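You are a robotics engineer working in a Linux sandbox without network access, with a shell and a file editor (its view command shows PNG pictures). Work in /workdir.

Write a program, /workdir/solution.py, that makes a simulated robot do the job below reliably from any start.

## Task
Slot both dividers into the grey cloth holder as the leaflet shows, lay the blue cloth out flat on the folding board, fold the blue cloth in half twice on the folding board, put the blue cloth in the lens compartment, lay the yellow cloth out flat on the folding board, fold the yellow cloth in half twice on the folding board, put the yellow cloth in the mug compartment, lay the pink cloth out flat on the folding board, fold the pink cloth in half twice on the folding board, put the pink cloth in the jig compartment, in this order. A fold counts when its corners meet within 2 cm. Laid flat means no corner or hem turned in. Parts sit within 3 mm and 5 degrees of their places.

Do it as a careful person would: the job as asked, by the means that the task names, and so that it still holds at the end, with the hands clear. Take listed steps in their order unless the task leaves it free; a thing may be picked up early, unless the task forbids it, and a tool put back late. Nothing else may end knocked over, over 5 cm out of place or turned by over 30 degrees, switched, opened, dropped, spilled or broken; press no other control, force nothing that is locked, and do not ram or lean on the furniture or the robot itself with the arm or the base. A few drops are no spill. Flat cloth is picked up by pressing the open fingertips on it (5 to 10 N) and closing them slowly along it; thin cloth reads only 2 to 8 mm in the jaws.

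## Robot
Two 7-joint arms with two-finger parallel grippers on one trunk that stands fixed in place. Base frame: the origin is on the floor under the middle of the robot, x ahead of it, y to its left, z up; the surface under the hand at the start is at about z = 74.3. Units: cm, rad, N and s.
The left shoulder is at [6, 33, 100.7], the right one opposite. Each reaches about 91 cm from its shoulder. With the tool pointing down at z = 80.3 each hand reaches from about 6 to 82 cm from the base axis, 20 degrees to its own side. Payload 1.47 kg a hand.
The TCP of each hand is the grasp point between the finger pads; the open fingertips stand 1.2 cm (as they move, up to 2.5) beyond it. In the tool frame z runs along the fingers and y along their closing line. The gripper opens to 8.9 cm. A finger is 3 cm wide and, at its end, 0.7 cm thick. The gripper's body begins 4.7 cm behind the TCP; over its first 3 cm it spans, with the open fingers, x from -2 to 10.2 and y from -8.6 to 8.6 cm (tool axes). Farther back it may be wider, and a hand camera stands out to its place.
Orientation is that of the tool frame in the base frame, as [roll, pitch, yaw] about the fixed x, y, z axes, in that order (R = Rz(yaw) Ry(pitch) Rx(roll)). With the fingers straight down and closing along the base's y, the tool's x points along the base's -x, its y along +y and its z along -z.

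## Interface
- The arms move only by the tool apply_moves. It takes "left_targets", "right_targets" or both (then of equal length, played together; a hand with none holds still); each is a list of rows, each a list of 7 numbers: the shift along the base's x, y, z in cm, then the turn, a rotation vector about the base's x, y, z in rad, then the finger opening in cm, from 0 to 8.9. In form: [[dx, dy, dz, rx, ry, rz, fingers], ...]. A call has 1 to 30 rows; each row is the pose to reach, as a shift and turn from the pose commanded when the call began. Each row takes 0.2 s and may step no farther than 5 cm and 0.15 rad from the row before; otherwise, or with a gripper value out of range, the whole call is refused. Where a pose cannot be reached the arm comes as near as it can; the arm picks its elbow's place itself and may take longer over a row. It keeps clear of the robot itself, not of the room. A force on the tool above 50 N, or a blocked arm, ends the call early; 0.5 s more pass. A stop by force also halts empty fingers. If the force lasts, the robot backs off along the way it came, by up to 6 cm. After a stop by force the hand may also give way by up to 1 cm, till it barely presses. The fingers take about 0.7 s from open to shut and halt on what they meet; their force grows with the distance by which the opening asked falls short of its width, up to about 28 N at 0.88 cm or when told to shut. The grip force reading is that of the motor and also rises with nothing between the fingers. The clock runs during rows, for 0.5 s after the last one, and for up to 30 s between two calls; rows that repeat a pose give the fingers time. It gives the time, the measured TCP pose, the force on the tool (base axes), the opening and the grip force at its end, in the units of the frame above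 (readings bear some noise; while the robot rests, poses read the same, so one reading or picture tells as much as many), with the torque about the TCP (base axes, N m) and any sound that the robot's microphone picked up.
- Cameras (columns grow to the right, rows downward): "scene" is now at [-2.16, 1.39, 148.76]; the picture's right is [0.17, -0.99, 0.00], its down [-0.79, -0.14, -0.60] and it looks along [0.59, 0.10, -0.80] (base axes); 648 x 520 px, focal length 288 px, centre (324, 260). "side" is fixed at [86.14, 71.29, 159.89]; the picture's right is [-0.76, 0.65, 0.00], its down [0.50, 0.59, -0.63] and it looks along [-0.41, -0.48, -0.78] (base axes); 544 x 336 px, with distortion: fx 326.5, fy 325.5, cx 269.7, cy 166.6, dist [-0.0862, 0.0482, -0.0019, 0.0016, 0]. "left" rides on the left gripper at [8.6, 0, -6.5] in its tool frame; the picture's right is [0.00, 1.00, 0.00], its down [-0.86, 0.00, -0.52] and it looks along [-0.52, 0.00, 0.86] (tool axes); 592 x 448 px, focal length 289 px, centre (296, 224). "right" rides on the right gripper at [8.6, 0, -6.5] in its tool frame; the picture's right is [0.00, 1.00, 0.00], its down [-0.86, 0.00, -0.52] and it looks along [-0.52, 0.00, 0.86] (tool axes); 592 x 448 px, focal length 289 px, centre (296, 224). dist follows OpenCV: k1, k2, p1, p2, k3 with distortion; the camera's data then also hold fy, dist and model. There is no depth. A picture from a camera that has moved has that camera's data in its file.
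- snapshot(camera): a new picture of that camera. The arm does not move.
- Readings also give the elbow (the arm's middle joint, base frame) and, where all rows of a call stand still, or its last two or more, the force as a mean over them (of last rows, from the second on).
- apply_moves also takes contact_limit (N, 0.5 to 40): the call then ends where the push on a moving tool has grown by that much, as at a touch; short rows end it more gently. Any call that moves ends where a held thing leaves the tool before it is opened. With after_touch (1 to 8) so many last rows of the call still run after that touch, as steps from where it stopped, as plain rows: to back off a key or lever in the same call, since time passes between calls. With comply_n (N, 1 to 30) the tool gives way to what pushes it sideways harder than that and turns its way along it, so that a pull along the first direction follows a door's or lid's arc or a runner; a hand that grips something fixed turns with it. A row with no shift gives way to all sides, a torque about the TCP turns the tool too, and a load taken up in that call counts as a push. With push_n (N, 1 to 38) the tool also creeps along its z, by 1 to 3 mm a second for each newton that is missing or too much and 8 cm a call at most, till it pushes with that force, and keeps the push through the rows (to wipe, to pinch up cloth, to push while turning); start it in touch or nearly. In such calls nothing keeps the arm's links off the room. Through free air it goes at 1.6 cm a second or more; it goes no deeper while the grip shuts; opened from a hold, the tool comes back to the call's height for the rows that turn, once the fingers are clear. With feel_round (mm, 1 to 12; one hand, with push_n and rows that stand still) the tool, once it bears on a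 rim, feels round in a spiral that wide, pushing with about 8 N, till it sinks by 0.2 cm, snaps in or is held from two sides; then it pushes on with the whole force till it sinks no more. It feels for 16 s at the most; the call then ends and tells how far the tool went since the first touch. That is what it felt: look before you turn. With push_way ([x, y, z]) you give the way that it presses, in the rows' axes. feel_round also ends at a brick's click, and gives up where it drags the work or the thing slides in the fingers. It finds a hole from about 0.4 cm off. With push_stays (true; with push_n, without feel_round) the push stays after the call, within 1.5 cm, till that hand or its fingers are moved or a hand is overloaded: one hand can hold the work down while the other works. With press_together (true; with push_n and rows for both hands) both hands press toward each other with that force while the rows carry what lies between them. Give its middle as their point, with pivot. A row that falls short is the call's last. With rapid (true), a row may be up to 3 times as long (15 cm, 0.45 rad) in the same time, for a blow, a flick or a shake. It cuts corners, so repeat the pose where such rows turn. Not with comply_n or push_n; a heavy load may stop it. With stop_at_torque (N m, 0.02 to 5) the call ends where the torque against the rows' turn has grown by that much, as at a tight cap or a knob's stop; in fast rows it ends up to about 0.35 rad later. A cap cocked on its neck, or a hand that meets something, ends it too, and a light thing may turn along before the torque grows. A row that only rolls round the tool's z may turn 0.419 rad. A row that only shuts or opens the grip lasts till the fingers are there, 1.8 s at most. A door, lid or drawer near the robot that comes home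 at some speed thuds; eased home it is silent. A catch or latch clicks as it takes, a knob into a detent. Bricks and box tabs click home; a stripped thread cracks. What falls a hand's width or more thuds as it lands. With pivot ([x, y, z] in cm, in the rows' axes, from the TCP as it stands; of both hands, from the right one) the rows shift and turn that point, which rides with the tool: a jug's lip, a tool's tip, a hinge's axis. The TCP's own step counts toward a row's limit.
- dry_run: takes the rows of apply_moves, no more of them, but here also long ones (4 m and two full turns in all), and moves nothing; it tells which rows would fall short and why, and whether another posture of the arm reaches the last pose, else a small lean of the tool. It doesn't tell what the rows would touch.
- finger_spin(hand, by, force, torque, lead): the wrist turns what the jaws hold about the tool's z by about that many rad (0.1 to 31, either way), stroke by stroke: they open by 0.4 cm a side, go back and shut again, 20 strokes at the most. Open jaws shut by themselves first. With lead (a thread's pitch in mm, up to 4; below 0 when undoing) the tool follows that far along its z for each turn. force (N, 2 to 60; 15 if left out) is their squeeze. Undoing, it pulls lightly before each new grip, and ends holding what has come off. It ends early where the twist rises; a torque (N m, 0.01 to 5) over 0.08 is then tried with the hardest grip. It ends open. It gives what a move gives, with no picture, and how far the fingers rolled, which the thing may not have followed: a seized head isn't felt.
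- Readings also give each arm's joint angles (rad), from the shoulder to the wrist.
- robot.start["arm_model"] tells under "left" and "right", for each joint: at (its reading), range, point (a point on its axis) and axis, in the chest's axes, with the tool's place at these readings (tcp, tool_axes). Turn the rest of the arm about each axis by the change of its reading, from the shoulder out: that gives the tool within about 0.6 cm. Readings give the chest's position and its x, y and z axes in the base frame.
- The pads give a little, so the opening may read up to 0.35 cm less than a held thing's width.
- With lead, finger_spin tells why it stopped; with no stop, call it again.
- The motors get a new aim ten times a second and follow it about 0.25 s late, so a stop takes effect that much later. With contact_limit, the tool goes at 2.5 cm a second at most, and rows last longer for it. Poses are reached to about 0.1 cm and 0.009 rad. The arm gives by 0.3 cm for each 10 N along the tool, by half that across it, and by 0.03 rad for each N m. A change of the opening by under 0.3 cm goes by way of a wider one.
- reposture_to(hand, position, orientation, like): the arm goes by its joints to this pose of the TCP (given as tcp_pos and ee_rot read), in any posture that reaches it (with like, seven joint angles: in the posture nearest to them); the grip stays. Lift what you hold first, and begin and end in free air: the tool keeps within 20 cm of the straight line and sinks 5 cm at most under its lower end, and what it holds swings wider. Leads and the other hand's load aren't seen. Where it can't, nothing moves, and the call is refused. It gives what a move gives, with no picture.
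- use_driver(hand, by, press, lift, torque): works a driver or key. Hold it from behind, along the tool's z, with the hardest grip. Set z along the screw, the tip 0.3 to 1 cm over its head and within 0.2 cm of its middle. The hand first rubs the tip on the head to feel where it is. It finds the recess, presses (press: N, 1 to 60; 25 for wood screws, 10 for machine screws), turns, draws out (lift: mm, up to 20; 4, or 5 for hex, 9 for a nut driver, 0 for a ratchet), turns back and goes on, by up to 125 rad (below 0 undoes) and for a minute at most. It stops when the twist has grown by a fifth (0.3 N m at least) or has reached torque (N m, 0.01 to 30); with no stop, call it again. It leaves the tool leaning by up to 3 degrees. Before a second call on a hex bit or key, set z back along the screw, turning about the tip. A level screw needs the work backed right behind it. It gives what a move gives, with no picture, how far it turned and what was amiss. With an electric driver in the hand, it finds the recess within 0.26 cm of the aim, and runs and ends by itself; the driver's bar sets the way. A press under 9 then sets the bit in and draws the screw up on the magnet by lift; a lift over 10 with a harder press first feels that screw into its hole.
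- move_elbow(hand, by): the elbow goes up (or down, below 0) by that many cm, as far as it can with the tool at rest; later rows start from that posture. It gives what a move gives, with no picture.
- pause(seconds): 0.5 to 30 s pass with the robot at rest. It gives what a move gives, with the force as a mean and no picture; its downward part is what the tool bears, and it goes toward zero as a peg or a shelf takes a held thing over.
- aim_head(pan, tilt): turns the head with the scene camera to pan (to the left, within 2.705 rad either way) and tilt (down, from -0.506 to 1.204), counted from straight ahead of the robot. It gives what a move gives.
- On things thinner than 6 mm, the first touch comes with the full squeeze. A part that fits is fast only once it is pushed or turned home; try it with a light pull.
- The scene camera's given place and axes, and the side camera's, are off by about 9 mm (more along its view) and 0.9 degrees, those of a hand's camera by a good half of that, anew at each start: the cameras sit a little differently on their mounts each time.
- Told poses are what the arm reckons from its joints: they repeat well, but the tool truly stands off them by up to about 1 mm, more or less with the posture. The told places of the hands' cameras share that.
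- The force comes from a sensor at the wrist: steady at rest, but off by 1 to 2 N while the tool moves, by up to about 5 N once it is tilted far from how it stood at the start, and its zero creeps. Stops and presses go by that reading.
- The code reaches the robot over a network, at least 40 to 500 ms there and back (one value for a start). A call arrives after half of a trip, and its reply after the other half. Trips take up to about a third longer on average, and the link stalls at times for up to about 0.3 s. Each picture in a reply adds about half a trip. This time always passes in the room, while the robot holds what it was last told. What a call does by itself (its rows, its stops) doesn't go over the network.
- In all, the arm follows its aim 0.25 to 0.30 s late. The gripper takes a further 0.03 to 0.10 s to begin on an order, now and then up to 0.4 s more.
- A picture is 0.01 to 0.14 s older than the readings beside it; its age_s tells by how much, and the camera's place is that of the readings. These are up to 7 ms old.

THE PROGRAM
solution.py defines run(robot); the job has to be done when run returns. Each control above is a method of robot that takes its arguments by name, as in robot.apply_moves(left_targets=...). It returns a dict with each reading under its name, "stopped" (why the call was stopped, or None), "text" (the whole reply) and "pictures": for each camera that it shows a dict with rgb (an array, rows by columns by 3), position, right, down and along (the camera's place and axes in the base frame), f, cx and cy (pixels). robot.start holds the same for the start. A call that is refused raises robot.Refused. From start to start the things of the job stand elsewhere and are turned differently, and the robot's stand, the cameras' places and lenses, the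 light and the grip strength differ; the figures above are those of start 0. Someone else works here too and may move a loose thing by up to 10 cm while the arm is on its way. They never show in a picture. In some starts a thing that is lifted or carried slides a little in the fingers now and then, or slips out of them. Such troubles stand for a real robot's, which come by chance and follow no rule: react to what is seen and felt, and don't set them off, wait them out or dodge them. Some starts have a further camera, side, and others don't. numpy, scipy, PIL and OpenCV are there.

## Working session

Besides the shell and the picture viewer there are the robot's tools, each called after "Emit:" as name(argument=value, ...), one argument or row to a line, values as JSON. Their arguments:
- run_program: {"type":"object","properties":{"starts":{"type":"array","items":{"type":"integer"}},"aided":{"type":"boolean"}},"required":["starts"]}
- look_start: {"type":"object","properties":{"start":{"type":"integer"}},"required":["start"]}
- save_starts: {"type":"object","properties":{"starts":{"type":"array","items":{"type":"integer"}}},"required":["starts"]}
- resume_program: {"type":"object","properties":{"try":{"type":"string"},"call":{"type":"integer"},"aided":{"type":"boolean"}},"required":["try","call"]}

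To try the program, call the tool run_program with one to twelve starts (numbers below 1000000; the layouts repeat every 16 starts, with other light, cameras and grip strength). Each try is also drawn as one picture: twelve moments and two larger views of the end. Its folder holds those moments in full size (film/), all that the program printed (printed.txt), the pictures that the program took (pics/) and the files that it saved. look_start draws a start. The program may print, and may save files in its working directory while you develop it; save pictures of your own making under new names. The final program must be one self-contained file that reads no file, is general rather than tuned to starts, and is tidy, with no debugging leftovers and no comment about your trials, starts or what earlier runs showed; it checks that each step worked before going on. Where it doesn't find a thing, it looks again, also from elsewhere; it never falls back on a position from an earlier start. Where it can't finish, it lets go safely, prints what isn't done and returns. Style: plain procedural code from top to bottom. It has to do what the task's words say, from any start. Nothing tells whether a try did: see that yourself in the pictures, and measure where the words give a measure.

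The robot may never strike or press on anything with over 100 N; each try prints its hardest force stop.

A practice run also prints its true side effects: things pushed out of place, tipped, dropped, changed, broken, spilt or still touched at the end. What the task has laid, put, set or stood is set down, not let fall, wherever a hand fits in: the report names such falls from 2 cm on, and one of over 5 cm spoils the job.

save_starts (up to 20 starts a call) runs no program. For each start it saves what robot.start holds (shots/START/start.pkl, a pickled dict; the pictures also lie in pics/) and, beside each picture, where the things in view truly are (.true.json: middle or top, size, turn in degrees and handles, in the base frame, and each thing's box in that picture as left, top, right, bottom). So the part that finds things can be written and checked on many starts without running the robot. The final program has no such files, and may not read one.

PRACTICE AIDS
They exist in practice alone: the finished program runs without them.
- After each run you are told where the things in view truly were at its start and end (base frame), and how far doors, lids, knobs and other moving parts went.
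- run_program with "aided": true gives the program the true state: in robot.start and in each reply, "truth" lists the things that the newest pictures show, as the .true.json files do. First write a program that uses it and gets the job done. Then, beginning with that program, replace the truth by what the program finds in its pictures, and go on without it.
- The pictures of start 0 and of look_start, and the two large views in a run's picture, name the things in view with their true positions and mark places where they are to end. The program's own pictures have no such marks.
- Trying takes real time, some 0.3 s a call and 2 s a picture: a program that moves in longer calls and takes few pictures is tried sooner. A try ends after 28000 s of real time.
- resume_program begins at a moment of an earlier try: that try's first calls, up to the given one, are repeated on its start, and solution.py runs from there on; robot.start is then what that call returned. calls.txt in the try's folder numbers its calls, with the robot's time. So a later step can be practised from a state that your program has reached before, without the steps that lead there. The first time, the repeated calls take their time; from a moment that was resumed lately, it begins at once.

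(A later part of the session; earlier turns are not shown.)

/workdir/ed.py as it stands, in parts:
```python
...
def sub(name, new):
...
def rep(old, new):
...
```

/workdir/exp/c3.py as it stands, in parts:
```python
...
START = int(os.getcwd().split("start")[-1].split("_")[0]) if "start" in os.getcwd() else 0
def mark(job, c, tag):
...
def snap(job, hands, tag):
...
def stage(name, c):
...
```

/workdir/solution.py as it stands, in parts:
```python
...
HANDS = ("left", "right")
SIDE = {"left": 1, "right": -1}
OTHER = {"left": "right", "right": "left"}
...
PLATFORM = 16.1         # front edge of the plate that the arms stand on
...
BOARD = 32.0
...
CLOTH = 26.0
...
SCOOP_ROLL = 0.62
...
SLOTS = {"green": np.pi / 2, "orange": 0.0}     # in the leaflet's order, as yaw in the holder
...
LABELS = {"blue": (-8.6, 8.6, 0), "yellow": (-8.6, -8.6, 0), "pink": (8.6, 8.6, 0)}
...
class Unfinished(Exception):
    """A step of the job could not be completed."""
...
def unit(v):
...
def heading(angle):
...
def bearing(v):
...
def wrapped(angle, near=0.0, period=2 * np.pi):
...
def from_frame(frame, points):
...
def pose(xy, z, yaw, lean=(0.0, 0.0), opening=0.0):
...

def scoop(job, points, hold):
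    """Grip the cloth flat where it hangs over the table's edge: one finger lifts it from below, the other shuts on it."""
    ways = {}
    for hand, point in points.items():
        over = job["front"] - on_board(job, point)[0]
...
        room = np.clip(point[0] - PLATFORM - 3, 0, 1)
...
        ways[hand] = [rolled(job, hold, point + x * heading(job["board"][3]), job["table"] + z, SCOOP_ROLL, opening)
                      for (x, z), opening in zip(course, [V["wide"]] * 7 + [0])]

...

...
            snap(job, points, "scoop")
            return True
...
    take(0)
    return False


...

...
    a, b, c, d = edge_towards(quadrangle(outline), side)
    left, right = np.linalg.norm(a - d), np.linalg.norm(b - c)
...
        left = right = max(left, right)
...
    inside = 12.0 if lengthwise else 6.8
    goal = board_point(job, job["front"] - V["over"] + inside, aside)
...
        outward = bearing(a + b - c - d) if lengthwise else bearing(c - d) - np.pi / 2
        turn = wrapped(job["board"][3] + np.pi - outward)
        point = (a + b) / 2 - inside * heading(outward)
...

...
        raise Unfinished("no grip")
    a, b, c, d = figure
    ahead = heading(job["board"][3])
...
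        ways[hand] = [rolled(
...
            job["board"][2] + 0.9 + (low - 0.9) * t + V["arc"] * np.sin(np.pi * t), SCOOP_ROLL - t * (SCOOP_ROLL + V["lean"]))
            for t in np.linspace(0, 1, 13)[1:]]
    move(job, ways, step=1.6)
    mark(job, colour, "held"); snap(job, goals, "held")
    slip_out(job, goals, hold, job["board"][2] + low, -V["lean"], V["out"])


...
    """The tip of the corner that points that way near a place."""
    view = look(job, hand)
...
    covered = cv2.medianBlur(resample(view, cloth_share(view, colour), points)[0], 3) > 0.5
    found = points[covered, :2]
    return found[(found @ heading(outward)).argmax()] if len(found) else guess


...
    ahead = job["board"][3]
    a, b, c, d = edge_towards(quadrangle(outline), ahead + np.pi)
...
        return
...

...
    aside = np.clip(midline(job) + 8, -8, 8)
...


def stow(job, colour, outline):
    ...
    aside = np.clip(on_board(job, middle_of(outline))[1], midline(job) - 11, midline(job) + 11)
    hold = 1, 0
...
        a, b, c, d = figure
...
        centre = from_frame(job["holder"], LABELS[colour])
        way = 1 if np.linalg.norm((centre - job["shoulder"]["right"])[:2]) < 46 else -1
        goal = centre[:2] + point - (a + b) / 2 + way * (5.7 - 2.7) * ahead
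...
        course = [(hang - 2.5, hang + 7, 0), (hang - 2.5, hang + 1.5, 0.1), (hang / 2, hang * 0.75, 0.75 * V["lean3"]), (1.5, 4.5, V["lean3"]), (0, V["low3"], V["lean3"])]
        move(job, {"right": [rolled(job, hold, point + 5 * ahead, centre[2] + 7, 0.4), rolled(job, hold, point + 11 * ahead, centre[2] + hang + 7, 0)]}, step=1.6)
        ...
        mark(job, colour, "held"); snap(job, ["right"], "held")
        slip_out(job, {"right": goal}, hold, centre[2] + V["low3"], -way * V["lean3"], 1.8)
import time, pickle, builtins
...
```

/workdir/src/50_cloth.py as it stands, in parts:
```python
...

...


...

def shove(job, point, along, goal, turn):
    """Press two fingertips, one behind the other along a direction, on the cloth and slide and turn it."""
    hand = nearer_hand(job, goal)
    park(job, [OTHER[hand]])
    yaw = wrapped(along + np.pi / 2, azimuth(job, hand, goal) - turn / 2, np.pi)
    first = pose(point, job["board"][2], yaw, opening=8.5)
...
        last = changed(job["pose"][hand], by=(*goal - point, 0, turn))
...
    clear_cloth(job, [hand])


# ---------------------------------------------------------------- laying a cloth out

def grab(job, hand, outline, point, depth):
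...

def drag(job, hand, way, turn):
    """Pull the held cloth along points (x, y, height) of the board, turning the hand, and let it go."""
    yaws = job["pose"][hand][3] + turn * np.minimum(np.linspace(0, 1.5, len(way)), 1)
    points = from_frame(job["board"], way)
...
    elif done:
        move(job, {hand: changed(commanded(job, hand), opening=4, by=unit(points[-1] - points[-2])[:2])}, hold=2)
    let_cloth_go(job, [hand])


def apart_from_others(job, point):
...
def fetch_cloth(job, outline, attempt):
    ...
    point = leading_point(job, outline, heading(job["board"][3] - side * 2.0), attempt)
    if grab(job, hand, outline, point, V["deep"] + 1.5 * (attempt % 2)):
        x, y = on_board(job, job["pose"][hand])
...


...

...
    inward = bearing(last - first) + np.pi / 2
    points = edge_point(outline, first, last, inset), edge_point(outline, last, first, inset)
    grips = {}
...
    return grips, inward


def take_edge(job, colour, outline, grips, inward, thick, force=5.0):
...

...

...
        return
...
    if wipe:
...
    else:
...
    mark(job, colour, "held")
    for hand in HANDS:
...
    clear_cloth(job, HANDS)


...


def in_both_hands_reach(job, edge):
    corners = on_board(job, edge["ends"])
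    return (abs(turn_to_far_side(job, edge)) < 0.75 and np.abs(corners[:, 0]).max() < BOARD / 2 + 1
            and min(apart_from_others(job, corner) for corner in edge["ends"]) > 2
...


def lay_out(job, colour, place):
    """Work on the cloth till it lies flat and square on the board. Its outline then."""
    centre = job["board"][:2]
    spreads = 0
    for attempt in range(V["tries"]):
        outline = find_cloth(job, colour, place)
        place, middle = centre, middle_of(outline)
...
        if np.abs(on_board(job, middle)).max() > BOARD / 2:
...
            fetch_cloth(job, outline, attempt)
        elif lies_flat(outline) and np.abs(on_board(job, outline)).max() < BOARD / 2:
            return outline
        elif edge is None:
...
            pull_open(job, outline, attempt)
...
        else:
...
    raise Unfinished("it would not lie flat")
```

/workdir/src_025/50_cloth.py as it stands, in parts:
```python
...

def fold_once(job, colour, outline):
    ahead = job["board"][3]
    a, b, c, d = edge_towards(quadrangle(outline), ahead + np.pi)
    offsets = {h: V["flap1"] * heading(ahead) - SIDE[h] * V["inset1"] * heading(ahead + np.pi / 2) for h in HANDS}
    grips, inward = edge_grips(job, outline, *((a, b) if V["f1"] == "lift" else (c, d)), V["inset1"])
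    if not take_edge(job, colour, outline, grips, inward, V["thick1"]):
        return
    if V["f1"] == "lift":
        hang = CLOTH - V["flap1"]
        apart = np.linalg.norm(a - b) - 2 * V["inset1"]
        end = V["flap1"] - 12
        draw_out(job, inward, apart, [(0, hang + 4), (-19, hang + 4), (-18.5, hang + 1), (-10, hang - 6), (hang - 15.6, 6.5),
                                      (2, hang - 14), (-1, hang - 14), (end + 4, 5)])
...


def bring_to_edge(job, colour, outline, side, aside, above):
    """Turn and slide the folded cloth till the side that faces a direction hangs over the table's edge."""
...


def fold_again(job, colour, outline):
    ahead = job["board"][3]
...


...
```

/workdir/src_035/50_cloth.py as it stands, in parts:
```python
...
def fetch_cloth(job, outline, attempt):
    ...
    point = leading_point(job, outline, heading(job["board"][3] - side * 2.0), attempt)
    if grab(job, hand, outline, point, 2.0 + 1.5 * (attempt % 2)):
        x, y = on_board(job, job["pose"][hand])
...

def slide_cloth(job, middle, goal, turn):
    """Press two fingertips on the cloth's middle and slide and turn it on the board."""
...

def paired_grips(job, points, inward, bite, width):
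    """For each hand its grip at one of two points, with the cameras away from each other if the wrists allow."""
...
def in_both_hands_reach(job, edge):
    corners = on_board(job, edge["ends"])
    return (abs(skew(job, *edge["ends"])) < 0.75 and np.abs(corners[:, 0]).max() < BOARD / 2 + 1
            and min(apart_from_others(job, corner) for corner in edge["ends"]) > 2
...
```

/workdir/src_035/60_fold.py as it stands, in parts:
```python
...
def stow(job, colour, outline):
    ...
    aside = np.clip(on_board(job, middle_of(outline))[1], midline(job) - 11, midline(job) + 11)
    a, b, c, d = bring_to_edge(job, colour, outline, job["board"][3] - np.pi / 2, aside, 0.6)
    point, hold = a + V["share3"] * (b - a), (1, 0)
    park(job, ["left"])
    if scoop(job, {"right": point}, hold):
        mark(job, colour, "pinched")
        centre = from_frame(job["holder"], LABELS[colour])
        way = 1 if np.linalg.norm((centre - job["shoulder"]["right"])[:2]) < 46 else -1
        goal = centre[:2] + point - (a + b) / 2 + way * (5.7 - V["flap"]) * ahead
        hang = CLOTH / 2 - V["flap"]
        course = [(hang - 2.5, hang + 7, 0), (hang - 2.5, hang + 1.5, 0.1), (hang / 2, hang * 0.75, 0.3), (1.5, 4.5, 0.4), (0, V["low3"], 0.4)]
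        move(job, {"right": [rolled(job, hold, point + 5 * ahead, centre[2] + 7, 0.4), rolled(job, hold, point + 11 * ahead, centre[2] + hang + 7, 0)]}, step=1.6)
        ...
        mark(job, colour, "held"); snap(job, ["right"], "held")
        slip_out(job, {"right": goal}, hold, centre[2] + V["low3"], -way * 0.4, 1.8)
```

```bash
cd /workdir && grep -c front_edge src/30_survey.py && python3 - <<'E'
from ed import *
for n in ('iron','slide_cloth'): sub(n,'')
sub('shove','')
rep('''# ---------------------------------------------------------------- laying a cloth out
''','''def shove(job, point, along, goal, turn):
    """Press two fingertips, one behind the other along a direction, on the cloth and slide and turn it."""
    hand = nearer_hand(job, goal)
    park(job, [OTHER[hand]])
    yaw = wrapped(along + np.pi / 2, azimuth(job, hand, goal) - turn / 2, np.pi)
    first = pose(point, job["board"][2], yaw, opening=8.5)
    if hover(job, {hand: first}) and move(job, {hand: changed(commanded(job, hand), z=first[2] + 2.5)}):
        touch_down(job, hand, first[2] - 1.8, force=4, step=0.4)
        last = changed(job["pose"][hand], by=(*goal - point, 0, turn))
        move(job, {hand: [job["pose"][hand]] * 4 + [last]}, step=0.8, turn=0.1, hold=1, push_n=V["shove"], push_way=[0, 0, -1])
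    clear_cloth(job, [hand])


# ---------------------------------------------------------------- laying a cloth out
''')
sub('drag','''
def drag(job, hand, way, turn):
    """Pull the held cloth along points (x, y, height) of the board, turning the hand, and let it go."""
    yaws = job["pose"][hand][3] + turn * np.minimum(np.linspace(0, 1.5, len(way)), 1)
    points = from_frame(job["board"], way)
    done = move(job, {hand: [reaching(job, hand, pose(p, p[2], yaw)) for p, yaw in zip(points, yaws)]}, step=2.2)
    if done and V["pinned"] and abs(tool_axes(job["pose"][hand])[2, 1]) < 0.03:
        open_on_cloth(job, hand, wrapped(yaws[-1] + np.pi / 2, bearing(points[-2] - points[-1]), np.pi), 5.0)
    elif done:
        move(job, {hand: changed(commanded(job, hand), opening=4, by=unit(points[-1] - points[-2])[:2])}, hold=2)
    let_cloth_go(job, [hand])
''')
rep('point, 2.0 + 1.5 * (attempt % 2))','point, V["deep"] + 1.5 * (attempt % 2))')
sub('paired_grips','')
sub('edge_grips','''
def edge_grips(job, outline, first, last, inset, bite):
    """Both hands' grips, cameras outward, on the edge between two corners that run anticlockwise, and its inward direction."""
    inward = bearing(last - first) + np.pi / 2
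    points = edge_point(outline, first, last, inset), edge_point(outline, last, first, inset)
    grips = {}
    for hand, point in zip(HANDS, sorted(points, key=lambda point: -on_board(job, point)[1])):
        grip = cloth_grip(job, hand, point, inward, bite, 4.0)
        grips[hand] = changed(grip, yaw=wrapped(grip[3], job["board"][3] + SIDE[hand] * np.pi / 2, np.pi))
    return grips, inward
''')
sub('spread','''
def spread(job, colour, outline, edge, wipe):
    """Lift the cloth by its far edge till it hangs, and draw it out flat over the board.

    To wipe it, its lower end is drawn up over the table's edge, which turns out what is tucked under."""
    inset, flap = V["inset0"], V["bite0"] - 0.85
    grips, inward = edge_grips(job, outline, *edge["ends"], inset, V["bite0"])
    if not take_edge(job, colour, outline, grips, inward, 0):
        return
    hang, end, front = CLOTH - flap, CLOTH / 2 - flap - 1, job["front"]
    if wipe:
        course = [(front - 1.5, hang + 3), (front - 1.5, hang - 5), (front + 9, hang - 9)]
    else:
        course = [(front + 2, hang + 4), (front + 2.5, hang + 1), (front + 10, hang - 5)]
    draw_out(job, inward, edge["length"] - 2 * inset, [(-6, hang + 4), *course, (end - 5, 5), (end, 0.9)])
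    mark(job, colour, "held")
    for hand in HANDS:
        open_on_cloth(job, hand, job["board"][3] + np.pi, roll=V["roll1"])
    clear_cloth(job, HANDS)
''')
sub('skew','''
def turn_to_far_side(job, edge):
    """The turn of the cloth that would make this edge its far one."""
    return wrapped(job["board"][3] + np.pi / 2 - bearing(edge["ends"][1] - edge["ends"][0]))
''')
sub('facing','')
rep('abs(skew(job, *edge["ends"])) < 0.75','abs(turn_to_far_side(job, edge)) < 0.75')
sub('lay_out','''
def lay_out(job, colour, place):
    """Work on the cloth till it lies flat and square on the board. Its outline then."""
    centre = job["board"][:2]
    spreads = 0
    for attempt in range(V["tries"]):
        outline = find_cloth(job, colour, place)
        place, middle = centre, middle_of(outline)
        edge = min(edges_of(outline), default=None, key=lambda e: e["flaw"] + 0.5 * (not in_both_hands_reach(job, e)))
        if np.abs(on_board(job, middle)).max() > BOARD / 2:
            mark(job, colour, "fetch")
            fetch_cloth(job, outline, attempt)
        elif lies_flat(outline) and np.abs(on_board(job, outline)).max() < BOARD / 2:
            return outline
        elif edge is None:
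            mark(job, colour, "pull")
            pull_open(job, outline, attempt)
        elif in_both_hands_reach(job, edge) and not lies_flat(outline):
            mark(job, colour, "spread")
            spread(job, colour, outline, edge, spreads > 0 or V["wipe"])
            spreads += 1
        else:
            mark(job, colour, "turn%.1f" % turn_to_far_side(job, edge))
            shove(job, middle, job["board"][3], centre, turn_to_far_side(job, edge))
    raise Unfinished("it would not lie flat")
''')
s=open('src/50_cloth.py').read()
s=re.sub(r'V = \{.*?\}\n','''V = {"bite0": 5.25, "roll1": 0.015, "inset0": 1.5, "tries": 7, "wipe": 0, "deep": 2.0, "pinned": 1, "bite1": 4.5, "inset1": 1.5,
     "shove": 6, "over": 1.8, "adv": 2.5, "wide": 7.6, "flap1": 2.3, "flap2": 2.7, "arc": 8.3, "lean": 0.4, "out": 3.0, "low1": 1.5, "low2": 1.8, "low3": 1.8,
     "share2": 0.56, "share3": 0.62, "lean3": 0.4, "side3": -1.57}
''',s,count=1,flags=re.S)
open('src/50_cloth.py','w').write(s)

sub('bring_to_edge','')
sub('scoop','''
def scoop(job, points, hold):
    """Grip the cloth flat where it hangs over the table's edge: one finger lifts it from below, the other shuts on it."""
    ways = {}
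    for hand, point in points.items():
        over = job["front"] - on_board(job, point)[0]
        under = min(over - 0.4, 1.45)
        low = 1.5 * np.sin(hold[1]) - (under - 0.05) / np.tan(SCOOP_ROLL)
        room = np.clip(point[0] - PLATFORM - 3, 0, 1)
        course = [(7, 6), (-0.4, 3), (-0.9, 1.2), (-0.4, -room), (under - 0.05, low - room), (under, 0.6), (V["adv"] - 0.4, 0.9), (V["adv"], 1.0)]
        ways[hand] = [rolled(job, hold, point + x * heading(job["board"][3]), job["table"] + z, SCOOP_ROLL, opening)
                      for (x, z), opening in zip(course, [V["wide"]] * 7 + [0])]

    def take(*steps, **options):
        return move(job, {h: [way[i] for i in steps] for h, way in ways.items()}, **options)

    if take(0, 1):
        take(2, 3, 4, step=0.5, contact_limit=8)
        if take(5, 6, step=0.5, contact_limit=8) and take(7, step=0.4, hold=2) and holds_cloth(job, points):
            snap(job, points, "scoop")
            return True
        snap(job, points, "missed")
        take(6, 2, 1, step=0.5)
    take(0)
    return False


def grip_at_edge(job, colour, outline, side, aside, shares, hold, layers):
    """Slide the side that faces a direction out over the table's edge, and grip it at these shares of its length.

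    Gives the cloth's corners, with the two that droop reckoned from the far ones, or None."""
    a, b, c, d = edge_towards(quadrangle(outline), side)
    left, right = np.linalg.norm(a - d), np.linalg.norm(b - c)
    if layers == 1:
        left = right = max(left, right)
    lengthwise = layers == 2
    inside = 12.0 if lengthwise else 6.8
    goal = board_point(job, job["front"] - V["over"] + inside, aside)
    for _ in range(6):
        outward = bearing(a + b - c - d) if lengthwise else bearing(c - d) - np.pi / 2
        turn = wrapped(job["board"][3] + np.pi - outward)
        point = (a + b) / 2 - inside * heading(outward)
        log("@edge", rnd(turn), rnd(goal - point), rnd(on_board(job, [a, b, c, d]), 1))
        if abs(turn) < 0.05 * layers and np.all(np.abs(on_board(job, goal) - on_board(job, point)) < (0.35, 1.5)):
            park(job, [h for h in HANDS if h not in shares])
            V["fig"] = rnd(on_board(job, [a, b, c, d]))
            if scoop(job, {h: a + share * (b - a) for h, share in shares.items()}, hold):
                mark(job, colour, "pinched")
                return a, b, c, d
            mark(job, colour, "missed")
        else:
            shove(job, point, outward + (not lengthwise) * np.pi / 2, goal, turn)
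        outline = find_cloth(job, colour, goal + (left / 2 - inside) * heading(job["board"][3]), 42, 0.2 * layers)
        mark(job, colour, "shoved")
        a, b, c, d = edge_towards(quadrangle(outline), job["board"][3] + np.pi)
        if max(abs(np.linalg.norm(a - d) - left), abs(np.linalg.norm(b - c) - right)) > 3.5:
            break
        a, b = d + left * unit(a - d), c + right * unit(b - c)
    return None
''')
sub('fold_over','''
def fold_over(job, colour, outline, side, aside, shares, hold, layers):
    """Take the side that faces a direction at the table's edge and lay it on the opposite one."""
    figure = grip_at_edge(job, colour, outline, side, aside, shares, hold, layers)
    if figure is None:
        raise Unfinished("no grip")
    a, b, c, d = figure
    ahead = heading(job["board"][3])
    low, flap = V["low%d" % layers], V["flap%d" % layers]
    goals, ways = {}, {}
    for hand, share in shares.items():
        start = a + share * (b - a) + V["adv"] * ahead
        goals[hand] = (c + d) / 2 + (share - 0.5) * np.linalg.norm(b - a) * unit(c - d) - flap * ahead
        if layers == 2:
            goals[hand] = c + (1 - share) * np.linalg.norm(b - a) * unit(d - c) - flap * ahead
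        ways[hand] = [rolled(
            job, hold, start + (goals[hand] - start) * (t / 2 + (1 - np.cos(np.pi * t)) / 4),
            job["board"][2] + 0.9 + (low - 0.9) * t + V["arc"] * np.sin(np.pi * t), SCOOP_ROLL - t * (SCOOP_ROLL + V["lean"]))
            for t in np.linspace(0, 1, 13)[1:]]
    move(job, ways, step=1.6)
    mark(job, colour, "held"); snap(job, goals, "held")
    slip_out(job, goals, hold, job["board"][2] + low, -V["lean"], V["out"])


def corner_in_view(job, hand, colour, guess, outward):
    """The tip of the corner that points that way near a place."""
    view = look(job, hand)
    points = level_grid(guess - 6, guess + 6, job["board"][2] + 0.2, 10)
    covered = cv2.medianBlur(resample(view, cloth_share(view, colour), points)[0], 3) > 0.5
    found = points[covered, :2]
    return found[(found @ heading(outward)).argmax()] if len(found) else guess


def fold_by_lifting(job, colour, outline):
    """Lift the flat cloth by its near corners, lay its lower half down and bring those corners back on to its end."""
    ahead = job["board"][3]
    a, b, c, d = edge_towards(quadrangle(outline), ahead + np.pi)
    inset, flap = V["inset1"], V["bite1"] - 0.85
    grips, inward = edge_grips(job, outline, a, b, inset, V["bite1"])
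    if not take_edge(job, colour, outline, grips, inward, 0):
        return
    hang, front = CLOTH - flap, job["front"]
    draw_out(job, inward, np.linalg.norm(a - b) - 2 * inset, [
        (0, hang + 4), (front - 1.5, hang + 3), (front - 1.5, hang - 3), (front + 9, hang - 8), (hang - 13.6, 6.5),
        (4, hang - 14), (0, hang - 14), (flap - 8, 5)])
    corners = {h: board_point(job, -12, SIDE[h] * CLOTH / 2) for h in HANDS}
    for back, height in ((1.6, 2.6), (0, 0.9)):
        corners = {h: corner_in_view(job, h, colour, corners[h], ahead + SIDE[h] * 0.75 * np.pi) for h in HANDS}
        V.update({"seen_" + h: rnd(corners[h] - job["board"][:2]) for h in HANDS})
        mark(job, colour, "servo")
        move(job, {h: reaching(job, h, pose(
            corners[h] + (flap + back) * heading(ahead) - SIDE[h] * (inset - 0.5) * heading(ahead + np.pi / 2),
            job["board"][2] + height, job["pose"][h][3])) for h in HANDS}, step=1.0, hold=1)
    mark(job, colour, "held")
    for hand in HANDS:
        open_on_cloth(job, hand, ahead, roll=V["roll1"])
    clear_cloth(job, HANDS)
''')
sub('fold_once','''
def fold_once(job, colour, outline):
    """Fold the flat cloth in half. The direction in which its hems then face."""
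    ahead = job["board"][3]
    side = 1 if midline(job) > 0 else -1
    aside = np.clip(midline(job) - 4.7 * side, -4, 3)
    if abs(midline(job) - aside) > 12:
        fold_by_lifting(job, colour, outline)
        return ahead + np.pi
    fold_over(job, colour, outline, ahead + np.pi, aside, {"left": 0.15, "right": 0.85}, (side, 0), 1)
    return ahead
''')
sub('fold_again','''
def fold_again(job, colour, outline, hems):
    aside = np.clip(midline(job) + 8, -8, 8)
    fold_over(job, colour, outline, hems - np.pi / 2, aside, {"left": V["share2"]}, left_hold(job, aside), 2)
''')
rep('''    a, b, c, d = bring_to_edge(job, colour, outline, job["board"][3] - np.pi / 2, aside, 0.6)
    point, hold = a + V["share3"] * (b - a), (1, 0)
    park(job, ["left"])
    if scoop(job, {"right": point}, hold):
        mark(job, colour, "pinched")
''','''    hold = 1, 0
    figure = grip_at_edge(job, colour, outline, job["board"][3] + V["side3"], aside, {"right": V["share3"]}, hold, 4)
    if figure is not None:
        a, b, c, d = figure
        point = a + V["share3"] * (b - a)
''')
rep('way * (5.7 - V["flap"]) * ahead','way * (5.7 - 2.7) * ahead')
rep('hang = CLOTH / 2 - V["flap"]','hang = CLOTH / 2 - 2.2')
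rep('(hang / 2, hang * 0.75, 0.3), (1.5, 4.5, 0.4), (0, V["low3"], 0.4)]','(hang / 2, hang * 0.75, 0.75 * V["lean3"]), (1.5, 4.5, V["lean3"]), (0, V["low3"], V["lean3"])]')
rep('-way * 0.4, 1.8)','-way * V["lean3"], 1.8)')
E
cat > exp/e15.py <<'E'
def run(robot):
    job = connect(robot); survey(job); b = job["board"]; DBG["joints"] = 1
    log("@known", json.dumps({"mount": {h: job["mount"][h].tolist() for h in HANDS}, "board": b.tolist(), "holder": job["holder"].tolist(), "front": job["front"], "level": job["level"]}))
    for d in SLOTS:
        try: slot_divider(job, d)
        except Unfinished as e: log("@FAIL", d, e)
    for n, c in enumerate(LABELS):
        i = 3 * ORDER.index(START) + n
        r = np.random.RandomState(5)
        def pick(*xs): return xs[r.permutation(36)[i] % len(xs)]
        variants(pick)
        log("@" + c, job["reply"]["time"])
        try:
            stage("L", c); o = lay_out(job, c, None)
        except Unfinished as e:
            log("@FAIL", e); o = find_cloth(job, c, b[:2])
        try:
            mark(job, c, "end")
            stage("F1", c); hems = fold_once(job, c, o)
            o = find_cloth(job, c, b[:2] - [3, 0], 38, 0.4); V["fig"] = rnd(on_board(job, quadrangle(o))); mark(job, c, "end")
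            stage("F2", c); fold_again(job, c, o, hems)
            o = find_cloth(job, c, job["pose"]["left"][:2] - [4, 0], 30, 0.8); V["fig"] = rnd(on_board(job, quadrangle(o))); mark(job, c, "end")
            stage("S", c); stow(job, c, o)
            o = find_cloth(job, c, from_frame(job["holder"], LABELS[c])[:2], 30, 0.8); V["fig"] = rnd(on_board(job, quadrangle(o))); mark(job, c, "end")
            if holder_gap(job, middle_of(o)) > 0: break
        except Unfinished as e: log("@FAIL", e); break
E
cat > exp/v.py <<'E'
ORDER = [0, 1, 2, 4, 6, 7, 9, 10, 13, 14, 15, 5]
def variants(pick):
    V.update(inset0=pick(1.5, 3.5), bite0=pick(4.5, 6.0), wipe=pick(0, 1), deep=pick(2.0, 3.5), pinned=pick(0, 1, 1))
    V["side3"], V["share3"] = pick((-1.57, 0.55), (-1.57, 0.8), (0, 0.45), (0, 0.2))
    V["lean3"], V["low3"] = pick((0.4, 1.8), (0.6, 2.4))
E
./mk.sh exp/c3.py exp/v.py exp/e15.py; python3 -m pyflakes solution.py 2>/dev/null | head
```

```text
2
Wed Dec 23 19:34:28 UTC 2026
```

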